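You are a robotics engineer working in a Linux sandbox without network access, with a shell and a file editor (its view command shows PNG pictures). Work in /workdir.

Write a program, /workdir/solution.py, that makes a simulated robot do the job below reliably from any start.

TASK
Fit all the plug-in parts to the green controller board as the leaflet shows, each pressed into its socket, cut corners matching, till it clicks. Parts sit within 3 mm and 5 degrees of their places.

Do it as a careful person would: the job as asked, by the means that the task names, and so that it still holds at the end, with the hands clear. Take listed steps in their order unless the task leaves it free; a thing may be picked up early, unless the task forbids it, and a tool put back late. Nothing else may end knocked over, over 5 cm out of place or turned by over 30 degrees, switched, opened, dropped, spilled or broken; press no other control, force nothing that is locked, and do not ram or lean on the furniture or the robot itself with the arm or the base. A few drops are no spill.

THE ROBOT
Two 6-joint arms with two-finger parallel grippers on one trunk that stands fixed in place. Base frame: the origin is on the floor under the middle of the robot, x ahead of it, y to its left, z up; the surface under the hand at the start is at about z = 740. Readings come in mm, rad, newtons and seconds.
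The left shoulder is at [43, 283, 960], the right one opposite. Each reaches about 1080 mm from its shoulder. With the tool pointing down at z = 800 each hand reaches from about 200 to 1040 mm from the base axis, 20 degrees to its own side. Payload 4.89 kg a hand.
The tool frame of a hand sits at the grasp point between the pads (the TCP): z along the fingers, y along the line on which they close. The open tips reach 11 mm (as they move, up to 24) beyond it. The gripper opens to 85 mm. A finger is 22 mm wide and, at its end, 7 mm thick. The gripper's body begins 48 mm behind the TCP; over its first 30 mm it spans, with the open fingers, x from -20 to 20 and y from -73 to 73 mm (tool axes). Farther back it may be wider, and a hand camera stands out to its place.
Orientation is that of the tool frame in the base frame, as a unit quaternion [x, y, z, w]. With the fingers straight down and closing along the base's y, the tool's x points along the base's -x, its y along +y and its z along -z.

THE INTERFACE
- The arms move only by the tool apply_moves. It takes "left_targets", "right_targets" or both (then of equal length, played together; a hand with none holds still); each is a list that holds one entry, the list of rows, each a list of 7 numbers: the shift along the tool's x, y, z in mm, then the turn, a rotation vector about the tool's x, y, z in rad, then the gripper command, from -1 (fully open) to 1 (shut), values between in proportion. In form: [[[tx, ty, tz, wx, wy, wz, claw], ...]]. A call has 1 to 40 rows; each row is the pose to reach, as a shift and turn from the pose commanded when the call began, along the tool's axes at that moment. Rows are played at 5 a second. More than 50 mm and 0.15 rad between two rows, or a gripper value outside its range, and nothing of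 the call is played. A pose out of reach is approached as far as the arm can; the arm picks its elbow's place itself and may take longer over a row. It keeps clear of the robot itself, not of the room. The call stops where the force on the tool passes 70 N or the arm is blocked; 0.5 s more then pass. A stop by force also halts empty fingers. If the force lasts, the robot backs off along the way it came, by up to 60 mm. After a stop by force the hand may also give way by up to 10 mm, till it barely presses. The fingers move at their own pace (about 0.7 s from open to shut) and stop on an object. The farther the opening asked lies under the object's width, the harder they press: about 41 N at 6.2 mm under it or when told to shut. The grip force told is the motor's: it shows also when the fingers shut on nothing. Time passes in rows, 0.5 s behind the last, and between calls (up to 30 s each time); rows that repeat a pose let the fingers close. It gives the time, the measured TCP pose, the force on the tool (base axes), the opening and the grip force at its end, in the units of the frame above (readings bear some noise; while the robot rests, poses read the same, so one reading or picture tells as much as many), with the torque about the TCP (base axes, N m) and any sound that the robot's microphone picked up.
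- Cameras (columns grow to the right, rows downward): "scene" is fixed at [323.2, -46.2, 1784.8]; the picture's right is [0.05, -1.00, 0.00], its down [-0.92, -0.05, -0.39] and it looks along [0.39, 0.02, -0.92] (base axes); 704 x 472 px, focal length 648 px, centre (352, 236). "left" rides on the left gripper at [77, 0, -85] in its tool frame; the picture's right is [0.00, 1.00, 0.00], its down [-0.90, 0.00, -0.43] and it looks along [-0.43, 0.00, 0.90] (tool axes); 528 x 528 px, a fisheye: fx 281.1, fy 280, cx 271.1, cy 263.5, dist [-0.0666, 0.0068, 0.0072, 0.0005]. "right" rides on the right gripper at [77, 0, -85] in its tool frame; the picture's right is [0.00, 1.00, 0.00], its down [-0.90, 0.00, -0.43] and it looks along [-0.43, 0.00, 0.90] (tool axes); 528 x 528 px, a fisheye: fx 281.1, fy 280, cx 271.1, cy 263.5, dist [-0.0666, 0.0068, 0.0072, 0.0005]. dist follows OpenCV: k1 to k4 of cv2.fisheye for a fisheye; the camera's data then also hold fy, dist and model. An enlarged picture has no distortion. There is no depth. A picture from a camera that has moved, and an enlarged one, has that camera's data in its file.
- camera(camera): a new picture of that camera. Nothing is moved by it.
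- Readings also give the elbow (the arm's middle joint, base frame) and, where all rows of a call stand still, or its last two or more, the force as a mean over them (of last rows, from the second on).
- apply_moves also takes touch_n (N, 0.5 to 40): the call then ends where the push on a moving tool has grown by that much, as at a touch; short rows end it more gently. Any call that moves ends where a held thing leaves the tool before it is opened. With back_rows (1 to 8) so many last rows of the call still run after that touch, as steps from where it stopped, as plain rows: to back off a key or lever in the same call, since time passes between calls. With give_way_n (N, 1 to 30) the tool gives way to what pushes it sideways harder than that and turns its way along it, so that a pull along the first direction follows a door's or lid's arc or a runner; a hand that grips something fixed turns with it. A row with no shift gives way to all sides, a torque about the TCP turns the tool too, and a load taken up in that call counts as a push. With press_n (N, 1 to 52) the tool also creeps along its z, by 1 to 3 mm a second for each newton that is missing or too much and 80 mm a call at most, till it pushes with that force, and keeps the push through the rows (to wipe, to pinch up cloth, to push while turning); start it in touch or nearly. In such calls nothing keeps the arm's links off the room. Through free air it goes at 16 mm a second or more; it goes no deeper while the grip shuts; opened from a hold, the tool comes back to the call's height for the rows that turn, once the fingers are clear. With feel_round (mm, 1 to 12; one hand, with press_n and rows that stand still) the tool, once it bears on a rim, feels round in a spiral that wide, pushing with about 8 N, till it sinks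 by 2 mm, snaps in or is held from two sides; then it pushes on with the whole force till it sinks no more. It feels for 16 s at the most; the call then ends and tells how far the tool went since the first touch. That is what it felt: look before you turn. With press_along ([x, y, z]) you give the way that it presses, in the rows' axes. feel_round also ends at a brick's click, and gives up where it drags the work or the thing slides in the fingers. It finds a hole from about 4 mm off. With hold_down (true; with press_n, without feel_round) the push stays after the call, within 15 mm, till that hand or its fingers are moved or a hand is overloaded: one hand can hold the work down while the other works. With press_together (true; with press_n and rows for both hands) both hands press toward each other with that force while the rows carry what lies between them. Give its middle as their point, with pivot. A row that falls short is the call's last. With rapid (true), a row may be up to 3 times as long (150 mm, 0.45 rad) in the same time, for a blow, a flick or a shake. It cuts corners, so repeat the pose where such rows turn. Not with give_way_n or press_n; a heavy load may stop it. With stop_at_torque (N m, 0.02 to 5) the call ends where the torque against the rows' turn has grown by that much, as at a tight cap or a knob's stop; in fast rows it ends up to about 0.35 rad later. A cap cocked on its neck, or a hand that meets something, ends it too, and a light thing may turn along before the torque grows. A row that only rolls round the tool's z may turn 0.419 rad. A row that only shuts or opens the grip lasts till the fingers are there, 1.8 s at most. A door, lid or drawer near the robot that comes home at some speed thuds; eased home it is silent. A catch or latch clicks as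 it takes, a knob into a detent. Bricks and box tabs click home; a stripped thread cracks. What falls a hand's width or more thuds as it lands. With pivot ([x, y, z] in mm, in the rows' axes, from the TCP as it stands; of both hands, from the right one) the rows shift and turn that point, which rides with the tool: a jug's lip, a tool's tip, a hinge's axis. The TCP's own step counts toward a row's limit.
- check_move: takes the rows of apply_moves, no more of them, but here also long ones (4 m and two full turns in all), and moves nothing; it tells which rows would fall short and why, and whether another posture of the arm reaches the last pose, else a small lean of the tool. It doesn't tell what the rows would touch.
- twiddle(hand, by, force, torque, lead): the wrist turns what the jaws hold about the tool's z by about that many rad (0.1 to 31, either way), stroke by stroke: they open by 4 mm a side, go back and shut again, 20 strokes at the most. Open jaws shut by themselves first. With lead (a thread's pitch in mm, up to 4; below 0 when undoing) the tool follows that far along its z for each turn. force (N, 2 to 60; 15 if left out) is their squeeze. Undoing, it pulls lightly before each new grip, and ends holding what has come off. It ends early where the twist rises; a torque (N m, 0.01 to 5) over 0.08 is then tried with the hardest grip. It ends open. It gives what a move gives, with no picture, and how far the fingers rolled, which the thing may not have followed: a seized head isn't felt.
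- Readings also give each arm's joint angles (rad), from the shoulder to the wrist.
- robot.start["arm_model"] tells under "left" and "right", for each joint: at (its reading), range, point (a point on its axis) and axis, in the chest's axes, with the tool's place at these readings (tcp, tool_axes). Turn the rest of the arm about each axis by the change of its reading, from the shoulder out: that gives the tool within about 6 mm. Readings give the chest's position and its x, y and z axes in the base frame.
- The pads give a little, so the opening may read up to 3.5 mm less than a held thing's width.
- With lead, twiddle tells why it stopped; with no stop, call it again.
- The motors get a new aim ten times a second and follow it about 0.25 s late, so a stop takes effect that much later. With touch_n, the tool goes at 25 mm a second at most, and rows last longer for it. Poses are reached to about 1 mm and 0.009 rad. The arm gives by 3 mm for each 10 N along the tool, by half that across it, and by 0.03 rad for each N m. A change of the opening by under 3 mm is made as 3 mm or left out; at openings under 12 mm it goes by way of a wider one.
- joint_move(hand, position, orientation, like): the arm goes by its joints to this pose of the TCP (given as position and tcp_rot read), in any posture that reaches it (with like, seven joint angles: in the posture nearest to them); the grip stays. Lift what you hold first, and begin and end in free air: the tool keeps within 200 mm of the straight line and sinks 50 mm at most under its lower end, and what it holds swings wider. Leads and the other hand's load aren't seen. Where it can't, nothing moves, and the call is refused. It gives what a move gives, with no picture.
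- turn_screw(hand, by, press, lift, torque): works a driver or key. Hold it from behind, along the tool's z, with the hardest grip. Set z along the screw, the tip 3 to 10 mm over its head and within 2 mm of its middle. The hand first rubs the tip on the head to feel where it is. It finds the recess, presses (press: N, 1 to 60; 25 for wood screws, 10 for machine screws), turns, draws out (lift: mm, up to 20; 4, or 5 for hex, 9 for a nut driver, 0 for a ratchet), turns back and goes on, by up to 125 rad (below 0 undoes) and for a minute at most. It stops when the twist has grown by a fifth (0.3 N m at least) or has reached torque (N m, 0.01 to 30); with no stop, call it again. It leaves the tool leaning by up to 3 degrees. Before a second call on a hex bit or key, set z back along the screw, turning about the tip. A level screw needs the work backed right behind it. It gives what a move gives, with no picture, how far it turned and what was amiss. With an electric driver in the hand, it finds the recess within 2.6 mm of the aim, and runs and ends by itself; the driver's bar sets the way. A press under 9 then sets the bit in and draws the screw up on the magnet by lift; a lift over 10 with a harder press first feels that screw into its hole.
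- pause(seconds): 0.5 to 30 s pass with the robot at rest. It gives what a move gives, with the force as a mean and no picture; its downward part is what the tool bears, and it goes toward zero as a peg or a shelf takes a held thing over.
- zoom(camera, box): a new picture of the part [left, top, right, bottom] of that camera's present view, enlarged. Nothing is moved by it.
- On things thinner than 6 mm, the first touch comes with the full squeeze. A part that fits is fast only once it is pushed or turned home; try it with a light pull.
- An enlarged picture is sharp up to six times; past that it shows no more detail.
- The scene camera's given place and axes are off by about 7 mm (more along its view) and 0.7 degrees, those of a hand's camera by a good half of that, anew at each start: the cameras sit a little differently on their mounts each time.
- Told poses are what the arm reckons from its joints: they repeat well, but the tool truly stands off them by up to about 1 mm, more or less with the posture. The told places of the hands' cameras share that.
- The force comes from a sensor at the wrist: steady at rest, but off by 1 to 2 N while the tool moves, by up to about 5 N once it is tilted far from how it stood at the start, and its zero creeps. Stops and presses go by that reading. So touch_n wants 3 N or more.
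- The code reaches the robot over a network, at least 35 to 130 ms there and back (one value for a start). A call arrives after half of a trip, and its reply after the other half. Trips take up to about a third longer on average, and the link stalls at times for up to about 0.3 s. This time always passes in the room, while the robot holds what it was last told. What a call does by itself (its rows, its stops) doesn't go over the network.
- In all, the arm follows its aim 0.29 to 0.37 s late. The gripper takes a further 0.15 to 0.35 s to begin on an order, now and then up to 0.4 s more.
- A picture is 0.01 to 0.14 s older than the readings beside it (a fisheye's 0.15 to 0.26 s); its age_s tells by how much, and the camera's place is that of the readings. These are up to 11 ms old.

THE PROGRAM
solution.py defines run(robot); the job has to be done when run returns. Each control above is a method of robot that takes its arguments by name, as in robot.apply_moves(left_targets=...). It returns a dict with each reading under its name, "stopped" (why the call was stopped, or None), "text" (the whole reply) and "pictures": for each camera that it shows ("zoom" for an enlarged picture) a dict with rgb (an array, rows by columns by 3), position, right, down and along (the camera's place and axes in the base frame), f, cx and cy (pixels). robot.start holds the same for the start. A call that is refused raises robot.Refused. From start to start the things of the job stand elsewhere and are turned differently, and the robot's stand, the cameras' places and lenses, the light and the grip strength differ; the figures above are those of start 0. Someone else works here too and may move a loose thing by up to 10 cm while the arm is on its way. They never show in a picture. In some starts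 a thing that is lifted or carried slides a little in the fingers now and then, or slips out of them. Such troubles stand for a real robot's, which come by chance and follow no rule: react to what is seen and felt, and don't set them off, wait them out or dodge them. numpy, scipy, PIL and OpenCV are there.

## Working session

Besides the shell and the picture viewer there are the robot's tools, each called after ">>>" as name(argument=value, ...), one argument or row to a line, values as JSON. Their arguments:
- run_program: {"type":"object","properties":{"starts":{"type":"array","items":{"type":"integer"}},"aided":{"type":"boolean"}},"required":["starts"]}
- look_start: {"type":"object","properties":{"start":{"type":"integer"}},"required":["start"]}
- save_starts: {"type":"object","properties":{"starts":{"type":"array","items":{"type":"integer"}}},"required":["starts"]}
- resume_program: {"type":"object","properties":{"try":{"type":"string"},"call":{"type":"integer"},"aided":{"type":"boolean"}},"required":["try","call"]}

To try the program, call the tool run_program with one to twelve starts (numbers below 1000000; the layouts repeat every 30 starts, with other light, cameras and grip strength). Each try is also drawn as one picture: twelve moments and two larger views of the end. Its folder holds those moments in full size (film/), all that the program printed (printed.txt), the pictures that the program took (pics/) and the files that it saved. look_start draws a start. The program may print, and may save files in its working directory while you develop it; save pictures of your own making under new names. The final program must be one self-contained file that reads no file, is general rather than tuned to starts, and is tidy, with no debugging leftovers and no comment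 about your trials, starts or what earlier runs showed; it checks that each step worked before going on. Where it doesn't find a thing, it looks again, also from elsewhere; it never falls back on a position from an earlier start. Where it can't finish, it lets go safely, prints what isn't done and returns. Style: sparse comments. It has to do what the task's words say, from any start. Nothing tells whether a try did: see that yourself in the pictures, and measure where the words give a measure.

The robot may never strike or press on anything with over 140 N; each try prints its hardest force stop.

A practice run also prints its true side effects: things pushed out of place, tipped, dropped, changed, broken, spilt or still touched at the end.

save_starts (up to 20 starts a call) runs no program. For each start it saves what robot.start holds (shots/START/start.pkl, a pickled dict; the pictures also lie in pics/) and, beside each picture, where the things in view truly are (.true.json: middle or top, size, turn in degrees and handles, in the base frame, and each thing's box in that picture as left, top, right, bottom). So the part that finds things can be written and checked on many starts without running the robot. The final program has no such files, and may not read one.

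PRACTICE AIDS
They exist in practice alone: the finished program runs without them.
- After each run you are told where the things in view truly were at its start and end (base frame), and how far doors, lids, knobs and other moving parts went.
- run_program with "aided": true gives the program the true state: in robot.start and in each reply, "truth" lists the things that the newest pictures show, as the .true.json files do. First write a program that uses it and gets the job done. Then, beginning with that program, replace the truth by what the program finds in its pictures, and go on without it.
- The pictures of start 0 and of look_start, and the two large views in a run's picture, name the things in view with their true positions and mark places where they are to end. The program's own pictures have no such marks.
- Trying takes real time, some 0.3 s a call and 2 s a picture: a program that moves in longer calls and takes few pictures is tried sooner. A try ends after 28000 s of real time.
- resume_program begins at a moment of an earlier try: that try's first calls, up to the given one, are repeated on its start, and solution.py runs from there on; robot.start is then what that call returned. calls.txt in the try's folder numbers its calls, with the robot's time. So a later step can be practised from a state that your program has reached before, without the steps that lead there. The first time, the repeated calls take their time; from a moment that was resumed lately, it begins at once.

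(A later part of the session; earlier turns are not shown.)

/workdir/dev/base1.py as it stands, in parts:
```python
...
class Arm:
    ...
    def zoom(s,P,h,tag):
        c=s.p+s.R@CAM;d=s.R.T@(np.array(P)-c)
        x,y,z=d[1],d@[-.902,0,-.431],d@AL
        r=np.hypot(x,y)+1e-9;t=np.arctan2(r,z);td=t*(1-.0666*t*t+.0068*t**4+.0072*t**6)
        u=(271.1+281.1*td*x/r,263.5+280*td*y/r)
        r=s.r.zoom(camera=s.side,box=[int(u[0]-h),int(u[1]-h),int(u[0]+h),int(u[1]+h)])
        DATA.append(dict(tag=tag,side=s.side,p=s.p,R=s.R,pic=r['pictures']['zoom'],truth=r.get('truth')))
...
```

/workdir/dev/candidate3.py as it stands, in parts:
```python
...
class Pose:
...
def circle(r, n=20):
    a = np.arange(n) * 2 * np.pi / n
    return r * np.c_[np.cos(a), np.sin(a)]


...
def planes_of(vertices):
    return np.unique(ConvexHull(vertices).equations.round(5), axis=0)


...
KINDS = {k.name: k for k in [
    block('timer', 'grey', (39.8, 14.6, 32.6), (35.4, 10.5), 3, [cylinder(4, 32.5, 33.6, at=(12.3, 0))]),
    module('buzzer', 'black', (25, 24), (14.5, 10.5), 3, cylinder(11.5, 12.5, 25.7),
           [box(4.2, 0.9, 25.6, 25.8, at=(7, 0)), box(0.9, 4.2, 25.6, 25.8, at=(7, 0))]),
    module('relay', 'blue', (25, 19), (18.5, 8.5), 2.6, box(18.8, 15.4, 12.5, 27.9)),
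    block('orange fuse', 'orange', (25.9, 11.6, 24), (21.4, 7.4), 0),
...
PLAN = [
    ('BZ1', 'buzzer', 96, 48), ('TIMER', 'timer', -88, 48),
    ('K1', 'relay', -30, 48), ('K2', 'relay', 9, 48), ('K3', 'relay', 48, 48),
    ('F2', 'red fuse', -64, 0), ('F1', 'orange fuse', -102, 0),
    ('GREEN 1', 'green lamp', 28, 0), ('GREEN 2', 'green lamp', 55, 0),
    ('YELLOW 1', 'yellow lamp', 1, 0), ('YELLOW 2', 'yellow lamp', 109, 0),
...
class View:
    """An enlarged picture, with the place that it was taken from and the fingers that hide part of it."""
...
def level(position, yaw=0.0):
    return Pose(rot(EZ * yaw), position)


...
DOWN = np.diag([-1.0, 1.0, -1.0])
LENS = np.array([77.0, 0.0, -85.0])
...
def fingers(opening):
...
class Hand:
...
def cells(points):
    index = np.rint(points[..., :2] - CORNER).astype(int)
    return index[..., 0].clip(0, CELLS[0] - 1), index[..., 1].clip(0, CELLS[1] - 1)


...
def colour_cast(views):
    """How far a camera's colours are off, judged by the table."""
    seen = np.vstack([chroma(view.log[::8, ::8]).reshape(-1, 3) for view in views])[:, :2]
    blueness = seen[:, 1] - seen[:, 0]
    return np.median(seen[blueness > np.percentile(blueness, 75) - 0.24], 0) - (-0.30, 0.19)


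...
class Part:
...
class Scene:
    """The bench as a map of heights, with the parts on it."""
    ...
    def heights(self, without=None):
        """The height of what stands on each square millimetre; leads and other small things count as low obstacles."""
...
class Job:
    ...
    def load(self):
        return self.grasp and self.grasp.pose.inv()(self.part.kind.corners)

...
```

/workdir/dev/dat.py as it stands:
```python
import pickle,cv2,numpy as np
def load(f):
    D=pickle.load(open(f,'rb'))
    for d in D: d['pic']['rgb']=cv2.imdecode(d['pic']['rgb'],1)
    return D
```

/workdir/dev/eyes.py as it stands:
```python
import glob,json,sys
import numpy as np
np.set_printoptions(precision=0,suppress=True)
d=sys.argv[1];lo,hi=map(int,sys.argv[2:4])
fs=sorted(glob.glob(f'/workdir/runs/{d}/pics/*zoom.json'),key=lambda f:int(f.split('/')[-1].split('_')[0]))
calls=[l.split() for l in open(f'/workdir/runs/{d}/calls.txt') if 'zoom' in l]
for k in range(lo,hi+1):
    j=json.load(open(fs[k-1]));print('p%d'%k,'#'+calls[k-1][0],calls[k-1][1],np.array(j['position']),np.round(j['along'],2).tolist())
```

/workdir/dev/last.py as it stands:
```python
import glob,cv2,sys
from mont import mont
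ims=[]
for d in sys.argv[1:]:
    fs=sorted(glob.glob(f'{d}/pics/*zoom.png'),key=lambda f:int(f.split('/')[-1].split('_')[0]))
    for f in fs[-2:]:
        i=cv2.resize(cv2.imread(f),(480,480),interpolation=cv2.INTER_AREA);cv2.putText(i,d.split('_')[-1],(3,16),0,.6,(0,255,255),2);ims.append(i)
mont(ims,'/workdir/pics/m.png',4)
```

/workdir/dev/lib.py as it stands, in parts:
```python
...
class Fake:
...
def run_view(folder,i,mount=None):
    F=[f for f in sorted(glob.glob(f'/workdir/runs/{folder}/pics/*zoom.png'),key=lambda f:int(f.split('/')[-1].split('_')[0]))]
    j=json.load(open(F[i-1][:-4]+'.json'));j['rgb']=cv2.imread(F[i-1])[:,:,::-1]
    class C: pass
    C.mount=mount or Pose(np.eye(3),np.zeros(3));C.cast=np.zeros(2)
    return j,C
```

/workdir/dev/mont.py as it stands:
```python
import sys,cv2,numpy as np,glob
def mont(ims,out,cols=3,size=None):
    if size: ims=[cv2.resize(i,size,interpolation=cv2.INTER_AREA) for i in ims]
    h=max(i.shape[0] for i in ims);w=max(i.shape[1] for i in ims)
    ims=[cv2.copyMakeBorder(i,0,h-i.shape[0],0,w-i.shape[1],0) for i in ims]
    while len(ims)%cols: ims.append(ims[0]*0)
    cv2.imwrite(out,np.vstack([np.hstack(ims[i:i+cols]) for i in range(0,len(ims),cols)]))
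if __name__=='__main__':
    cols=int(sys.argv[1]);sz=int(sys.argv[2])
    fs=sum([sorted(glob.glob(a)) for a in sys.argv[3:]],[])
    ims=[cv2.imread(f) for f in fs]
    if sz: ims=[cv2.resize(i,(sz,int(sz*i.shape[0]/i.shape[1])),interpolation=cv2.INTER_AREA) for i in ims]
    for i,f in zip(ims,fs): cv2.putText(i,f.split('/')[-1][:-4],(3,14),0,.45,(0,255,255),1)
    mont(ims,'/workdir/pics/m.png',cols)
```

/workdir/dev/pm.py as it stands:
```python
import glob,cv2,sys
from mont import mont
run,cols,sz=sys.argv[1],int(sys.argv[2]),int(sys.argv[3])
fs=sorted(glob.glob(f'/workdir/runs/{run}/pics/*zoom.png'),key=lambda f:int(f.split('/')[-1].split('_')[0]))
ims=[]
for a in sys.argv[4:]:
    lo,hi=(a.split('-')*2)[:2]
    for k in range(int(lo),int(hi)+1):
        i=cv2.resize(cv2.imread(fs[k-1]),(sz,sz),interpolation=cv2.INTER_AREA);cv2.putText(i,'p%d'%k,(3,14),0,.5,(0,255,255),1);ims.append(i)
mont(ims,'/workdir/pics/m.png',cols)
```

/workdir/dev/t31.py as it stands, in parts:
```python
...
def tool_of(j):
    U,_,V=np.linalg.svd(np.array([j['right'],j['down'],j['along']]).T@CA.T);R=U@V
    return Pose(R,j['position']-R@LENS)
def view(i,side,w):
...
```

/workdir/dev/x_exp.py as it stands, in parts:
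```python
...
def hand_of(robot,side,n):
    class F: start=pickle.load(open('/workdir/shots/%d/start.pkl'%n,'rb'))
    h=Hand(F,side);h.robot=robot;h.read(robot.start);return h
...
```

View /workdir/pics/m.png

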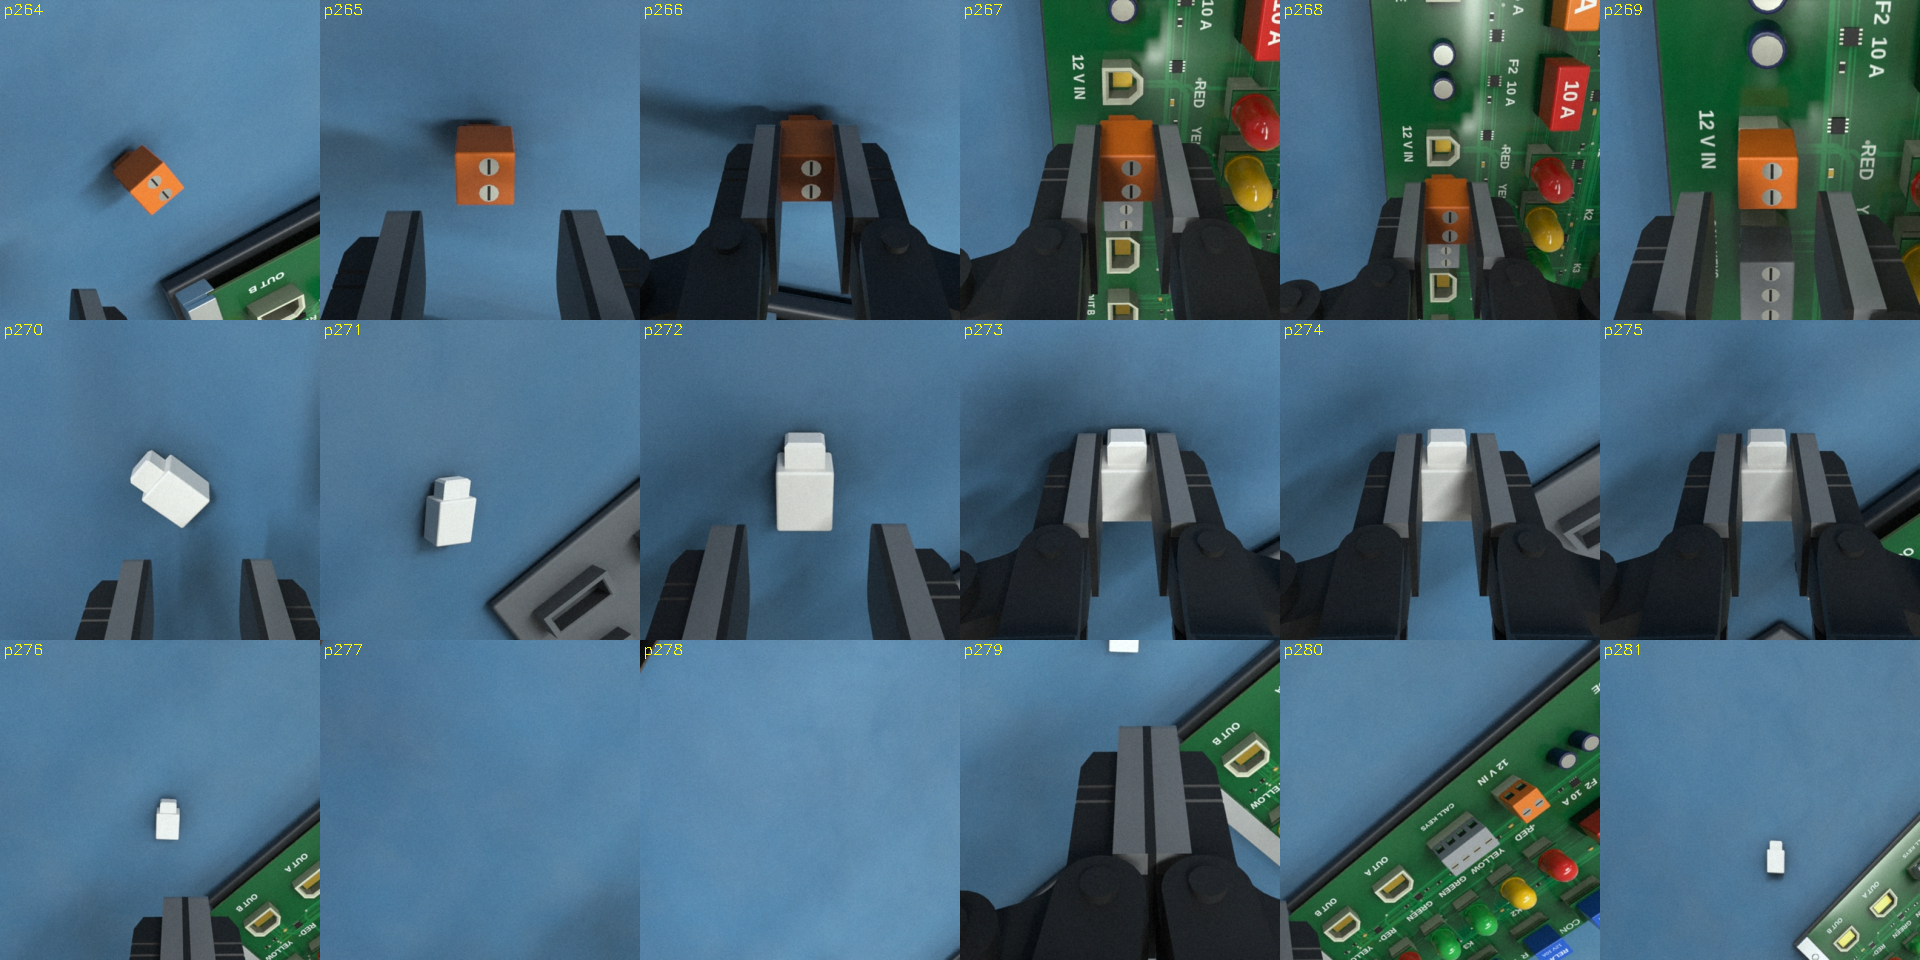

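>>> run_program(
  starts=[11010,12031,13022,14013],
)

```text
start 11010: the program ran to its end; ended at 2048 s after 1059 calls; force stops 0; side effects: none; picture: runs/056_start11010/film.png
truly, at the start (base frame, mm): grey timer module middle [713.0, -333.0, 752.0], turned 10.0 degrees; blue relay board middle [724.0, -433.0, 749.0], turned 115.0 degrees; blue relay board middle [485.0, 153.0, 749.0], turned -9.0 degrees; blue relay board middle [802.0, 235.0, 749.0], turned -24.0 degrees; black buzzer board middle [800.0, 190.0, 753.0], turned -1.0 degrees; orange fuse carrier middle [793.0, 129.0, 746.0], turned -155.0 degrees; red fuse carrier middle [503.0, -91.0, 746.0], turned -6.0 degrees; red lamp board middle [632.0, 385.0, 748.0], turned 22.0 degrees; yellow lamp board middle [929.0, -189.0, 748.0], turned 28.0 degrees; green lamp board middle [828.0, 417.0, 748.0], turned 129.0 degrees; green lamp board middle [803.0, 50.0, 748.0], turned 10.0 degrees; red lamp board middle [575.0, -199.0, 748.0], turned 86.0 degrees; yellow lamp board middle [664.0, 266.0, 755.0], turned 155.0 degrees; white coding block middle [682.0, -266.0, 753.0], turned -79.0 degrees; orange terminal block middle [532.0, 323.0, 747.0], turned -109.0 degrees; grey terminal block middle [499.0, -225.0, 747.0], turned -69.0 degrees
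truly, at the end (base frame, mm): grey timer module middle [710.0, 98.0, 778.0], turned -89.0 degrees; blue relay board middle [710.0, -38.0, 775.0], turned -89.0 degrees; blue relay board middle [710.0, 40.0, 775.0], turned -90.0 degrees; blue relay board middle [710.0, 1.0, 775.0], turned -90.0 degrees; black buzzer board middle [710.0, -86.0, 774.0], turned -90.0 degrees; orange fuse carrier middle [662.0, 112.0, 773.0], turned -90.0 degrees; red fuse carrier middle [662.0, 74.0, 773.0], turned -90.0 degrees; red lamp board middle [662.0, -72.0, 777.0], turned -90.0 degrees; yellow lamp board middle [662.0, -99.0, 777.0], turned -90.0 degrees; green lamp board middle [662.0, -18.0, 777.0], turned -91.0 degrees; green lamp board middle [662.0, -45.0, 777.0], turned -91.0 degrees; red lamp board middle [662.0, 36.0, 777.0], turned -90.0 degrees; yellow lamp board middle [662.0, 9.0, 777.0], turned -90.0 degrees; white coding block middle [614.0, 116.0, 774.0], turned -90.0 degrees; orange terminal block middle [614.0, 44.0, 773.0], turned -90.0 degrees; grey terminal block middle [614.0, 4.0, 773.0], turned -90.0 degrees
TIMER: the timer is not as expected
CALL KEYS: stopped in row 16 (right hand): the held thing left the tool; the commanded pose is now the measured one
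All parts are fitted.

start 12031: the program ran to its end; ended at 1848 s after 940 calls; force stops 0; side effects: none; picture: runs/056_start12031/film.png
truly, at the start (base frame, mm): grey timer module middle [524.0, -354.0, 753.0], turned 9.0 degrees; blue relay board middle [380.0, -136.0, 749.0], turned -105.0 degrees; blue relay board middle [640.0, 88.0, 756.0], turned 132.0 degrees; blue relay board middle [447.0, 282.0, 749.0], turned 35.0 degrees; black buzzer board middle [695.0, 103.0, 753.0], turned -92.0 degrees; orange fuse carrier middle [734.0, 297.0, 746.0], turned -24.0 degrees; red fuse carrier middle [442.0, -402.0, 746.0], turned -68.0 degrees; red lamp board middle [428.0, 128.0, 748.0], turned -55.0 degrees; yellow lamp board middle [698.0, -221.0, 748.0], turned 140.0 degrees; green lamp board middle [817.0, 189.0, 748.0], turned -77.0 degrees; green lamp board middle [342.0, -201.0, 748.0], turned 96.0 degrees; red lamp board middle [688.0, -459.0, 748.0], turned -71.0 degrees; yellow lamp board middle [583.0, 285.0, 748.0], turned -170.0 degrees; white coding block middle [530.0, -481.0, 746.0], turned -118.0 degrees; orange terminal block middle [567.0, 181.0, 754.0], turned -71.0 degrees; grey terminal block middle [363.0, -352.0, 747.0], turned 97.0 degrees
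truly, at the end (base frame, mm): grey timer module middle [610.0, -2.0, 778.0], turned -89.0 degrees; blue relay board middle [610.0, -60.0, 775.0], turned -90.0 degrees; blue relay board middle [610.0, -99.0, 775.0], turned -89.0 degrees; blue relay board middle [610.0, -138.0, 775.0], turned -90.0 degrees; black buzzer board middle [610.0, -186.0, 774.0], turned -90.0 degrees; orange fuse carrier middle [562.0, 12.0, 773.0], turned -89.0 degrees; red fuse carrier middle [562.0, -26.0, 773.0], turned -90.0 degrees; red lamp board middle [562.0, -64.0, 777.0], turned -89.0 degrees; yellow lamp board middle [562.0, -91.0, 777.0], turned -90.0 degrees; green lamp board middle [562.0, -145.0, 777.0], turned -90.0 degrees; green lamp board middle [562.0, -118.0, 777.0], turned -90.0 degrees; red lamp board middle [562.0, -172.0, 777.0], turned -90.0 degrees; yellow lamp board middle [562.0, -199.0, 777.0], turned -90.0 degrees; white coding block middle [514.0, 16.0, 774.0], turned -90.0 degrees; orange terminal block middle [514.0, -56.0, 773.0], turned -90.0 degrees; grey terminal block middle [514.0, -96.0, 773.0], turned -90.0 degrees
GREEN 2: the green lamp is not where it was seen
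All parts are fitted.

start 13022: the program ran to its end; ended at 2007 s after 1003 calls; force stops 0; side effects: none; picture: runs/056_start13022/film.png
truly, at the start (base frame, mm): grey timer module middle [518.0, -311.0, 747.0], turned 86.0 degrees; blue relay board middle [489.0, -242.0, 749.0], turned -65.0 degrees; blue relay board middle [776.0, -79.0, 749.0], turned -124.0 degrees; blue relay board middle [801.0, 424.0, 749.0], turned 151.0 degrees; black buzzer board middle [493.0, 223.0, 753.0], turned -29.0 degrees; orange fuse carrier middle [570.0, 293.0, 746.0], turned 75.0 degrees; red fuse carrier middle [858.0, -270.0, 746.0], turned 107.0 degrees; red lamp board middle [790.0, 159.0, 748.0], turned -13.0 degrees; yellow lamp board middle [812.0, -199.0, 748.0], turned -92.0 degrees; green lamp board middle [859.0, 350.0, 748.0], turned 92.0 degrees; green lamp board middle [776.0, -261.0, 748.0], turned 55.0 degrees; red lamp board middle [628.0, -159.0, 752.0], turned 179.0 degrees; yellow lamp board middle [775.0, 315.0, 748.0], turned -150.0 degrees; white coding block middle [543.0, -232.0, 746.0], turned 147.0 degrees; orange terminal block middle [502.0, 347.0, 747.0], turned 70.0 degrees; grey terminal block middle [927.0, -249.0, 747.0], turned -86.0 degrees
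truly, at the end (base frame, mm): grey timer module middle [710.0, 98.0, 777.0], turned -90.0 degrees; blue relay board middle [710.0, 40.0, 775.0], turned -90.0 degrees; blue relay board middle [710.0, 1.0, 775.0], turned -91.0 degrees; blue relay board middle [710.0, -38.0, 775.0], turned -90.0 degrees; black buzzer board middle [710.0, -86.0, 774.0], turned -91.0 degrees; orange fuse carrier middle [662.0, 112.0, 773.0], turned -90.0 degrees; red fuse carrier middle [662.0, 74.0, 773.0], turned -89.0 degrees; red lamp board middle [662.0, -72.0, 777.0], turned -91.0 degrees; yellow lamp board middle [662.0, 9.0, 777.0], turned -90.0 degrees; green lamp board middle [662.0, -45.0, 777.0], turned -90.0 degrees; green lamp board middle [662.0, -18.0, 777.0], turned -90.0 degrees; red lamp board middle [662.0, 36.0, 777.0], turned -90.0 degrees; yellow lamp board middle [662.0, -99.0, 777.0], turned -90.0 degrees; white coding block middle [614.0, 116.0, 774.0], turned -90.0 degrees; orange terminal block middle [614.0, 44.0, 773.0], turned -90.0 degrees; grey terminal block middle [614.0, 4.0, 773.0], turned -90.0 degrees
All parts are fitted.

start 14013: the program ran to its end; ended at 2278 s after 1230 calls; force stops 0; side effects: none; picture: runs/056_start14013/film.png
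truly, at the start (base frame, mm): grey timer module middle [796.0, -114.0, 747.0], turned 76.0 degrees; blue relay board middle [521.0, -74.0, 749.0], turned -8.0 degrees; blue relay board middle [775.0, 17.0, 749.0], turned -24.0 degrees; blue relay board middle [798.0, -32.0, 749.0], turned -180.0 degrees; black buzzer board middle [652.0, 195.0, 760.0], turned -151.0 degrees; orange fuse carrier middle [632.0, 317.0, 746.0], turned -90.0 degrees; red fuse carrier middle [692.0, -324.0, 753.0], turned 75.0 degrees; red lamp board middle [847.0, 213.0, 748.0], turned 0.0 degrees; yellow lamp board middle [742.0, -453.0, 755.0], turned -40.0 degrees; green lamp board middle [555.0, 211.0, 748.0], turned 177.0 degrees; green lamp board middle [738.0, -511.0, 748.0], turned -137.0 degrees; red lamp board middle [486.0, -297.0, 748.0], turned 51.0 degrees; yellow lamp board middle [825.0, 296.0, 748.0], turned 176.0 degrees; white coding block middle [593.0, -382.0, 746.0], turned -107.0 degrees; orange terminal block middle [701.0, 101.0, 754.0], turned -22.0 degrees; grey terminal block middle [540.0, -235.0, 747.0], turned -64.0 degrees
truly, at the end (base frame, mm): grey timer module middle [710.0, -2.0, 778.0], turned -89.0 degrees; blue relay board middle [710.0, -60.0, 775.0], turned -90.0 degrees; blue relay board middle [710.0, -99.0, 775.0], turned -90.0 degrees; blue relay board middle [829.0, -66.0, 750.0], turned -57.0 degrees; black buzzer board middle [710.0, -186.0, 774.0], turned -90.0 degrees; orange fuse carrier middle [662.0, 12.0, 773.0], turned -90.0 degrees; red fuse carrier middle [662.0, -26.0, 773.0], turned -89.0 degrees; red lamp board middle [662.0, -172.0, 777.0], turned -90.0 degrees; yellow lamp board middle [662.0, -91.0, 777.0], turned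 -91.0 degrees; green lamp board middle [662.0, -118.0, 777.0], turned -90.0 degrees; green lamp board middle [662.0, -145.0, 777.0], turned -90.0 degrees; red lamp board middle [662.0, -64.0, 777.0], turned -90.0 degrees; yellow lamp board middle [662.0, -199.0, 777.0], turned -90.0 degrees; white coding block middle [614.0, 16.0, 774.0], turned -90.0 degrees; orange terminal block middle [614.0, -56.0, 773.0], turned -90.0 degrees; grey terminal block middle [614.0, -96.0, 773.0], turned -91.0 degrees
TIMER: stopped in row 10 (right hand): the held thing left the tool; the commanded pose is now the measured one
K1: the relay is not where it was seen
K3: stopped in row 7 (right hand): the held thing left the tool; the commanded pose is now the measured one
K3: no room to take the relay
K3: no room to take the relay
K3: no room to take the relay
K3: no room to take the relay
K3: no room to take the relay
K3: no room to take the relay
K3: no room to take the relay
K3: no room to take the relay
K3: no room to take the relay
K3: no room to take the relay
K3: no room to take the relay
K3: no room to take the relay
K3: no room to take the relay
K3: no room to take the relay
K3: no room to take the relay
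K3: no room to take the relay
K3: no room to take the relay
K3: no room to take the relay
K3: no room to take the relay
K3: no room to take the relay
K3: no room to take the relay
K3: no room to take the relay
K3: no room to take the relay
Not done: K3
```

```bash
cd /workdir; python3 dev/last.py runs/056_start11010 runs/056_start12031 runs/056_start13022; cp pics/m.png pics/m1.png; python3 dev/eyes.py 056_start14013 108 146 | awk '{printf "%s %s %s %s %s %s | ", $1,$2,$3,$4,$5,$6} NR%4==0{print ""}'; python3 dev/pm.py 056_start14013 8 240 108-147
```

```text
p108 #278 475.8 [406. 44. 863.] | p109 #281 481.6 [710. 15. 921.] | p110 #282 481.7 [710. 15. 921.] | p111 #293 509.8 [710. 19. 911.] | 
p112 #295 512.3 [858. 28. 896.] | p113 #297 515.9 [726. 88. 897.] | p114 #301 527.5 [838. -27. 896.] | p115 #305 533.9 [841. -23. 856.] | 
p116 #307 536.6 [840. -26. 896.] | p117 #309 540.2 [571. -51. 895.] | p118 #317 561.3 [484. -47. 915.] | p119 #321 567.8 [484. -46. 875.] | 
p120 #323 570.4 [484. -46. 914.] | p121 #325 575.6 [578. 94. 835.] | p122 #332 590.0 [444. 18. 904.] | p123 #336 596.4 [444. 17. 864.] | 
p124 #339 601.8 [710. -21. 923.] | p125 #340 601.8 [710. -21. 923.] | p126 #351 628.8 [710. -20. 913.] | p127 #353 631.5 [724. -75. 896.] | 
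p128 #356 639.8 [871. -76. 896.] | p129 #360 649.4 [721. -17. 895.] | p130 #364 655.8 [720. -20. 854.] | p131 #366 658.4 [720. -18. 895.] | 
p132 #370 663.5 [ 575. 60. | p133 #371 663.6 [ 575. 60. | p134 #372 663.7 [ 575. 60. | p135 #373 663.9 [ 575. 60. | 
p136 #374 664.0 [ 575. 60. | p137 #376 665.8 [ 676. -24. | p138 #377 665.9 [ 676. -24. | p139 #378 666.0 [ 676. -24. | 
p140 #379 666.0 [ 676. -24. | p141 #380 666.1 [ 676. -24. | p142 #382 667.9 [ 575. -107. | p143 #383 668.0 [ 575. -107. | 
p144 #384 668.1 [ 575. -107. | p145 #385 668.1 [ 575. -107. | p146 #386 668.2 [ 575. -107. | 
```

View /workdir/pics/m.png

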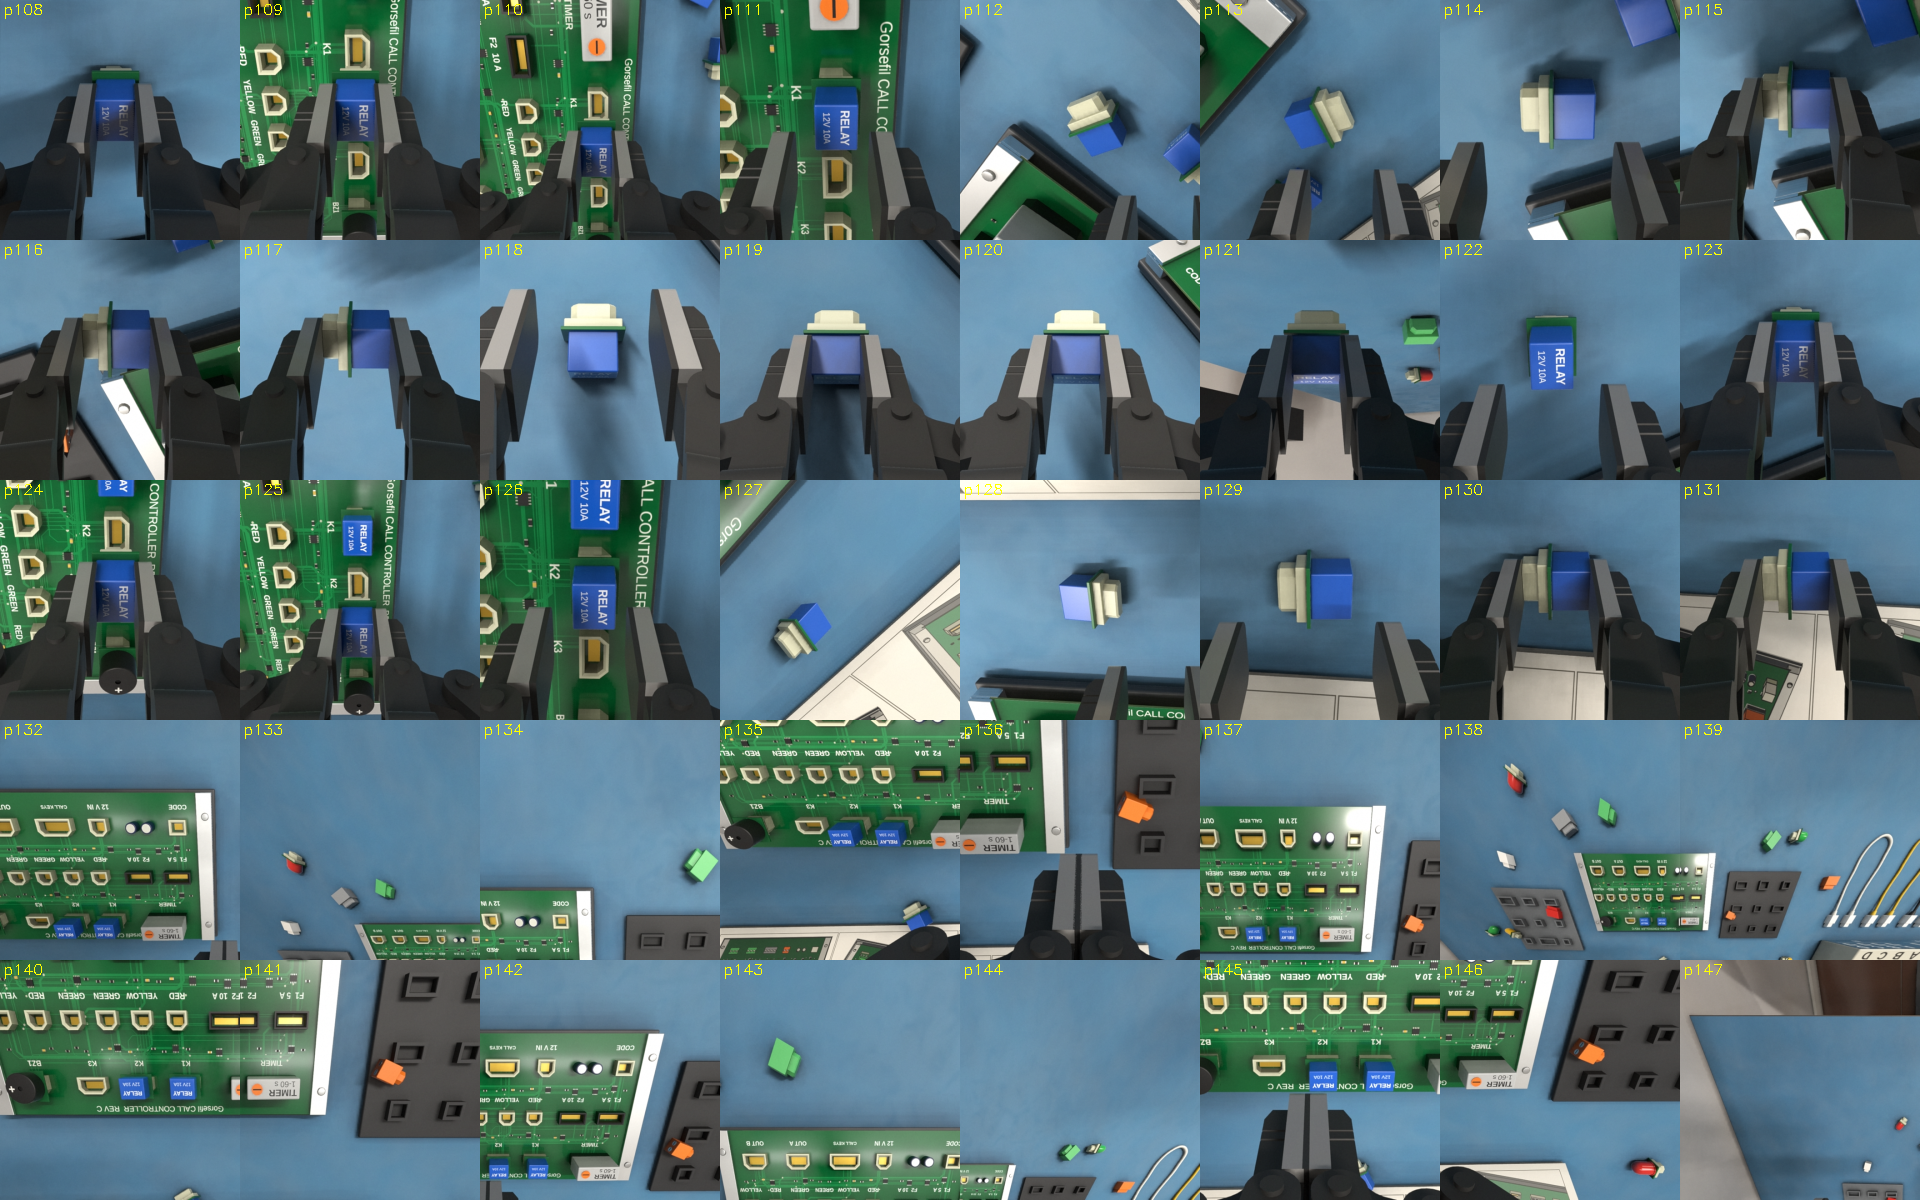

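View /workdir/pics/m1.png

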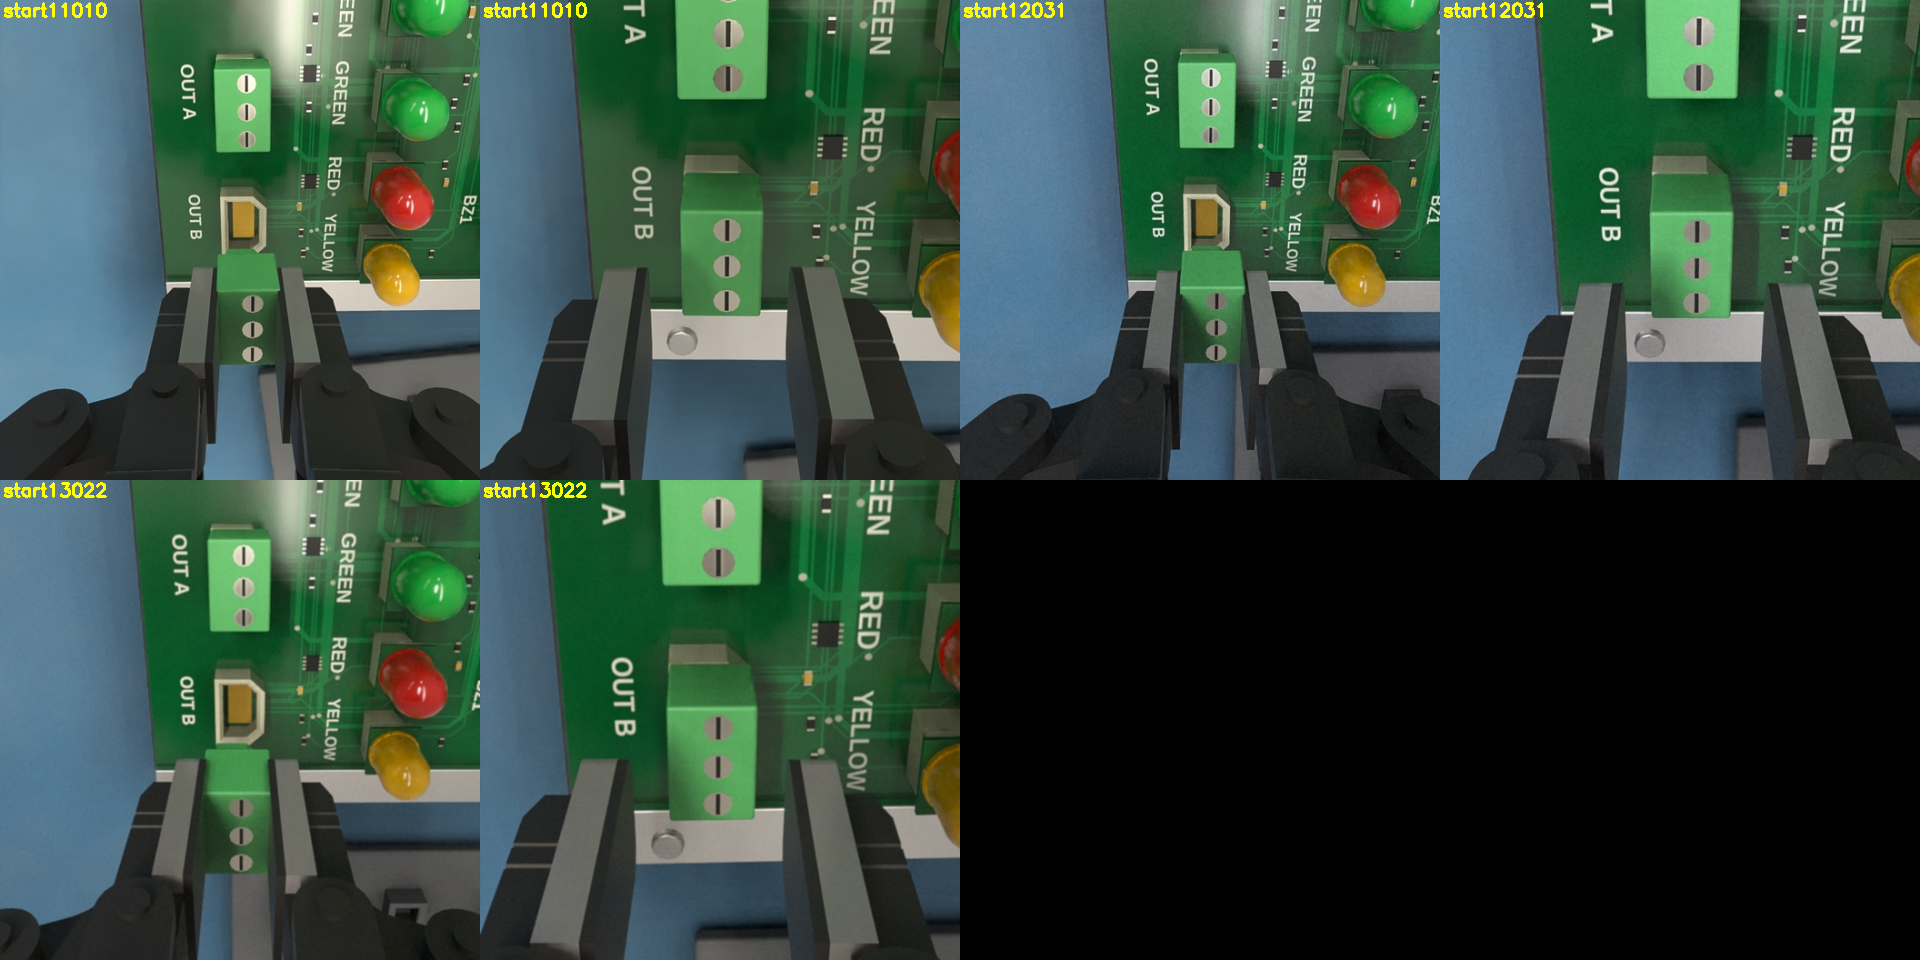

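```bash
cd /workdir && python3 dev/eyes.py 056_start14013 171 182; python3 dev/pm.py 056_start14013 4 400 173-180; cat dev/x_drop.py | head -40; ls dev/*.py | tr '\n' ' '
```

```text
p171 #433 732.7 [ 606.  -90. 1042.] [0.43, 0.0, -0.9]
p172 #437 742.0 [ 607.  -91. 1042.] [0.43, -0.0, -0.9]
p173 #441 779.9 [ 642.  452. 1030.] [0.43, -0.0, -0.9]
p174 #442 780.0 [ 642.  452. 1030.] [0.43, -0.0, -0.9]
p175 #443 780.1 [ 642.  452. 1030.] [0.43, -0.0, -0.9]
p176 #444 780.2 [ 642.  452. 1030.] [0.43, -0.0, -0.9]
p177 #445 780.2 [ 642.  452. 1030.] [0.43, -0.0, -0.9]
p178 #447 782.0 [ 742.  368. 1048.] [0.43, 0.01, -0.9]
p179 #448 782.1 [ 742.  368. 1048.] [0.43, 0.01, -0.9]
p180 #449 782.2 [ 742.  368. 1048.] [0.43, 0.01, -0.9]
p181 #450 782.2 [ 742.  368. 1048.] [0.43, 0.01, -0.9]
p182 #451 782.3 [ 742.  368. 1048.] [0.43, 0.01, -0.9]

# ---- development: lets a part go over the board, once for some sockets
DROPS={'K2':(-20,10),'F1':(10,-25),'YELLOW 1':(15,-10),'RED 2':(-20,20),'12 V IN':(30,-10),'OUT A':(40,20)}
def drop(s,socket):
    if socket[0] in DROPS:
        d=DROPS.pop(socket[0]);h=s.hand
        s.reach(s.room().hover((seat(h.board,socket).moved(EZ*SEATED)*s.grasp.pose).moved([*d,0]),s.grasp.width,s.load))
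        log('DROP');h.grip(s.grasp.width+15);h.grip(0);s.confirm_held()
wrap(Job,'line_up',None,drop)
dev/ba.py dev/base0.py dev/base1.py dev/build.py dev/candidate1.py dev/candidate2.py dev/candidate3.py dev/cols.py dev/core.py dev/dat.py dev/eyes.py dev/fitboard.py dev/fitparts.py dev/kin.py dev/labels.py dev/last.py dev/lastlook.py dev/lib.py dev/mont.py dev/pm.py dev/qual.py dev/sub.py dev/sum.py dev/t1.py dev/t10.py dev/t11.py dev/t12.py dev/t13.py dev/t14.py dev/t15.py dev/t16.py dev/t17.py dev/t18.py dev/t19.py dev/t2.py dev/t20.py dev/t21.py dev/t22.py dev/t23.py dev/t24.py dev/t24b.py dev/t24c.py dev/t24d.py dev/t25.py dev/t26.py dev/t27.py dev/t28.py dev/t29.py dev/t3.py dev/t31.py dev/t4.py dev/t5.py dev/t6.py dev/t7.py dev/t8.py dev/t9.py dev/tri.py dev/x_body.py dev/x_debug.py dev/x_drop.py dev/x_exp.py dev/x_hide.py dev/x_meet.py dev/x_survey.py 
```

View /workdir/pics/m.png

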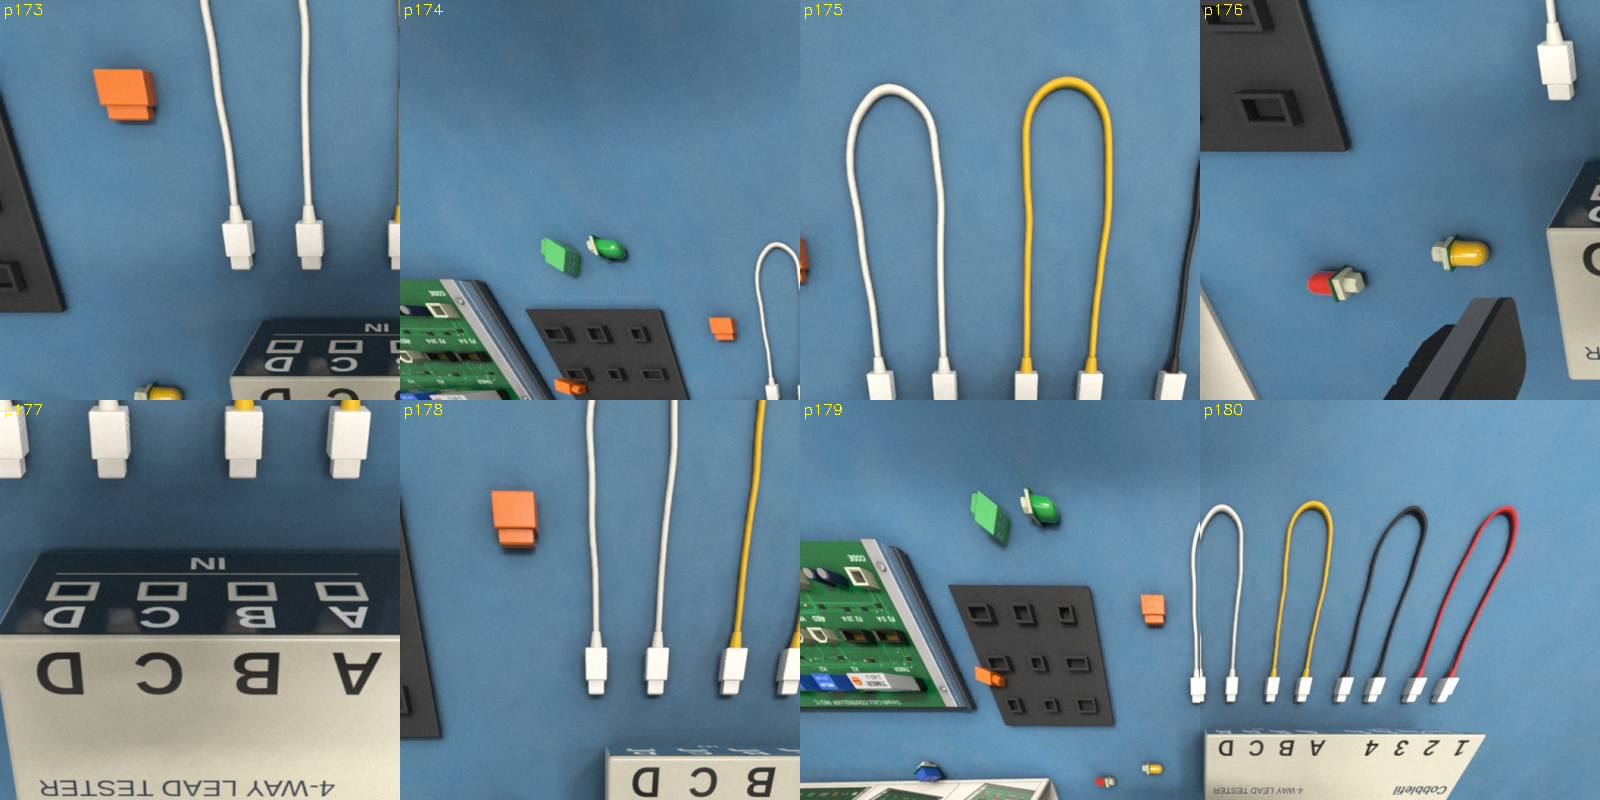

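```bash
cd /workdir/dev && export OMP_NUM_THREADS=1 OPENBLAS_NUM_THREADS=1 && cat > rb.py <<'E'
"""rebuilds state from an unaided run's pictures"""
from lib import *
class Run:
    def __init__(s,folder):
        s.folder=folder;n=int(folder.split('start')[1])%30
        st=pickle.load(open('/workdir/shots/%d/start.pkl'%(300+n if n<28 else 300),'rb'))
        s.H={k:Hand(Fake(st),k) for k in('left','right')};s.H['left'].other,s.H['right'].other=s.H['right'],s.H['left']
        s.F=sorted(glob.glob(f'/workdir/runs/{folder}/pics/*zoom.png'),key=lambda f:int(f.split('/')[-1].split('_')[0]))
        j=s.meta(1);s.CA=DOWN.T@np.array([j['right'],j['down'],j['along']]).T
    def meta(s,i): return json.load(open(s.F[i-1][:-4]+'.json'))
    def tool(s,i):
        j=s.meta(i);U,_,V=np.linalg.svd(np.array([j['right'],j['down'],j['along']]).T@s.CA.T);R=U@V
        return Pose(R,j['position']-R@LENS)
    def view(s,i,side=None,w=85):
        j=s.meta(i);j['rgb']=cv2.imread(s.F[i-1])[:,:,::-1];side=side or('left' if j['position'][1]>0 else 'right')
        return View(j,s.H[side].camera,[planes_of(s.tool(i)(q)) for q in fingers(w)])
    def calibrate(s,board):
        k=25;first='right' if s.meta(24)['position'][1]<0 else 'left'
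        for side in first,('left' if first=='right' else 'right'):
            vs=[s.view(k,side)];k+=1
            while len(vs)<4 and np.linalg.norm(np.subtract(s.meta(k)['position'],s.meta(25)['position']))>10 and s.meta(k)['position'][2]>980: vs.append(s.view(k,side));k+=1
            h=s.H[side];h.board=calibrate(h.camera,vs,board)
            h.camera.cast=colour_cast([v for v in map(s.view,range(1,25)) if v.camera is h.camera]);print(side,len(vs),h.board and h.board.p,h.camera.mount.p)
    def scene(s,first,fitted=()):
        parts=[]
        for q in PLAN:
            if q[0] in fitted: p=Part(KINDS[q[1]],None);p.socket=q;parts.append(p)
        V=[s.view(i) for i in range(first,first+24)];l,r=(h.board for h in s.H.values())
        return Scene(V,Pose(l.R,(l.p+r.p)/2),parts,[]),V
def draw(S,c,half=150,z=3,marks=()):
    i,j=cells(np.array(c));h=(S.heights()-S.table)[i-half:i+half,j-half:j+half]
    im=cv2.applyColorMap((np.sqrt(h.clip(0,200)/200)*255).astype('uint8'),cv2.COLORMAP_JET)
    im=cv2.resize(im,None,fx=z,fy=z,interpolation=0)
    for P in marks:
        for q in ((P[:,:2]-np.array(c)[:2]+half)*z).astype(int): cv2.circle(im,(int(q[1]),int(q[0])),0,(255,255,255))
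    return im[::-1,::-1].copy()
E
cat > t32.py <<'E'
from rb import *
R=Run('056_start14013');R.calibrate(level([662,-90,767.5],-np.pi/2))
for i in range(183,260):
    j=R.meta(i)
    if np.linalg.norm(np.subtract(j['position'],R.meta(i-1)['position']))>1: print(i,np.round(j['position']),np.round(j['along'],2),end=' | ')
S0,V0=R.scene(1);S,V=R.scene(147,('BZ1','TIMER','K1','K2'))
pickle.dump([S0.tall,S.tall],open('/tmp/tall.pkl','wb'))
c=[829,-66,750]
for n,s in(('first',S0),('second',S)):
    i,j=cells(np.array(c));print(n,[ (d,int(np.argmax(s.tall[i-40:,j+d]>0))+789) for d in range(-120,121,20)])
mont([draw(S0,c,100,4),draw(S,c,100,4)],'/workdir/pics/m.png',2)
E
python3 t32.py
```

```text
left 3 [660.88 -89.85 767.51] [ 0.21 -3.39  2.68]
right 4 [662.48 -89.92 767.51] [1.38 4.25 2.67]
183 [ 642.  285. 1029.] [ 0.43  0.01 -0.9 ] | 188 [ 592.  244. 1029.] [ 0.43 -0.   -0.9 ] | 193 [ 691.  159. 1047.] [ 0.43  0.01 -0.9 ] | 198 [ 592.   76. 1030.] [ 0.43  0.01 -0.9 ] | 203 [ 591. -256. 1028.] [ 0.42 -0.   -0.91] | 208 [ 691. -340. 1049.] [ 0.43 -0.   -0.9 ] | 213 [ 591. -422. 1029.] [ 0.43 -0.   -0.9 ] | 218 [ 592.   -6. 1029.] [ 0.43 -0.   -0.9 ] | 223 [ 693.  -90. 1048.] [ 0.42 -0.   -0.91] | 228 [ 591. -174. 1029.] [ 0.43  0.01 -0.9 ] | 233 [751. -28. 895.] [ 0.53 -0.07 -0.85] | 234 [ 824. -156.  896.] [-0.29  0.43 -0.85] | 235 [753. -28. 897.] [ 0.13 -0.48 -0.87] | 236 [ 832. -152.  896.] [-0.3  -0.09 -0.95] | 237 [751. -31. 897.] [ 0.14 -0.47 -0.87] | 238 [ 832. -153.  897.] [-0.3   0.43 -0.85] | 239 [751. -30. 897.] [ 0.13 -0.47 -0.87] | 240 [ 830. -153.  896.] [-0.3   0.42 -0.85] | 241 [751. -30. 897.] [ 0.43  0.22 -0.88] | 242 [ 831. -154.  895.] [-0.29  0.43 -0.85] | 243 [751. -28. 896.] [ 0.53 -0.06 -0.85] | 244 [ 830. -154.  896.] [-0.29  0.43 -0.85] | 245 [752.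 -30. 898.] [ 0.52 -0.05 -0.85] | 246 [ 832. -151.  897.] [-0.3   0.42 -0.86] | 247 [752. -28. 897.] [ 0.13 -0.47 -0.87] | 248 [ 832. -152.  896.] [-0.3  -0.09 -0.95] | 249 [753. -29. 897.] [ 0.13 -0.48 -0.87] | 250 [ 833. -151.  897.] [-0.3  -0.1  -0.95] | 251 [753. -30. 898.] [ 0.13 -0.48 -0.87] | 252 [ 832. -152.  896.] [-0.3  -0.09 -0.95] | 253 [751. -30. 893.] [ 0.13 -0.48 -0.87] | 254 [ 831. -153.  896.] [-0.29  0.43 -0.85] | 255 [ 670. -241.  900.] [ 0.45 -0.15 -0.88] | 256 [ 629. -382.  900.] [ 0.51  0.09 -0.85] | 257 [ 713. -330.  927.] [-0.33  0.1  -0.94] | 258 [ 711. -328.  887.] [-0.33  0.09 -0.94] | 259 [ 711. -328.  927.] [-0.33  0.09 -0.94] | first [(-120, 848), (-100, 850), (-80, 848), (-60, 848), (-40, 848), (-20, 848), (0, 848), (20, 848), (40, 848), (60, 846), (80, 846), (100, 846), (120, 846)]
second [(-120, 850), (-100, 848), (-80, 848), (-60, 848), (-40, 850), (-20, 848), (0, 836), (20, 848), (40, 848), (60, 848), (80, 848), (100, 848), (120, 846)]
```

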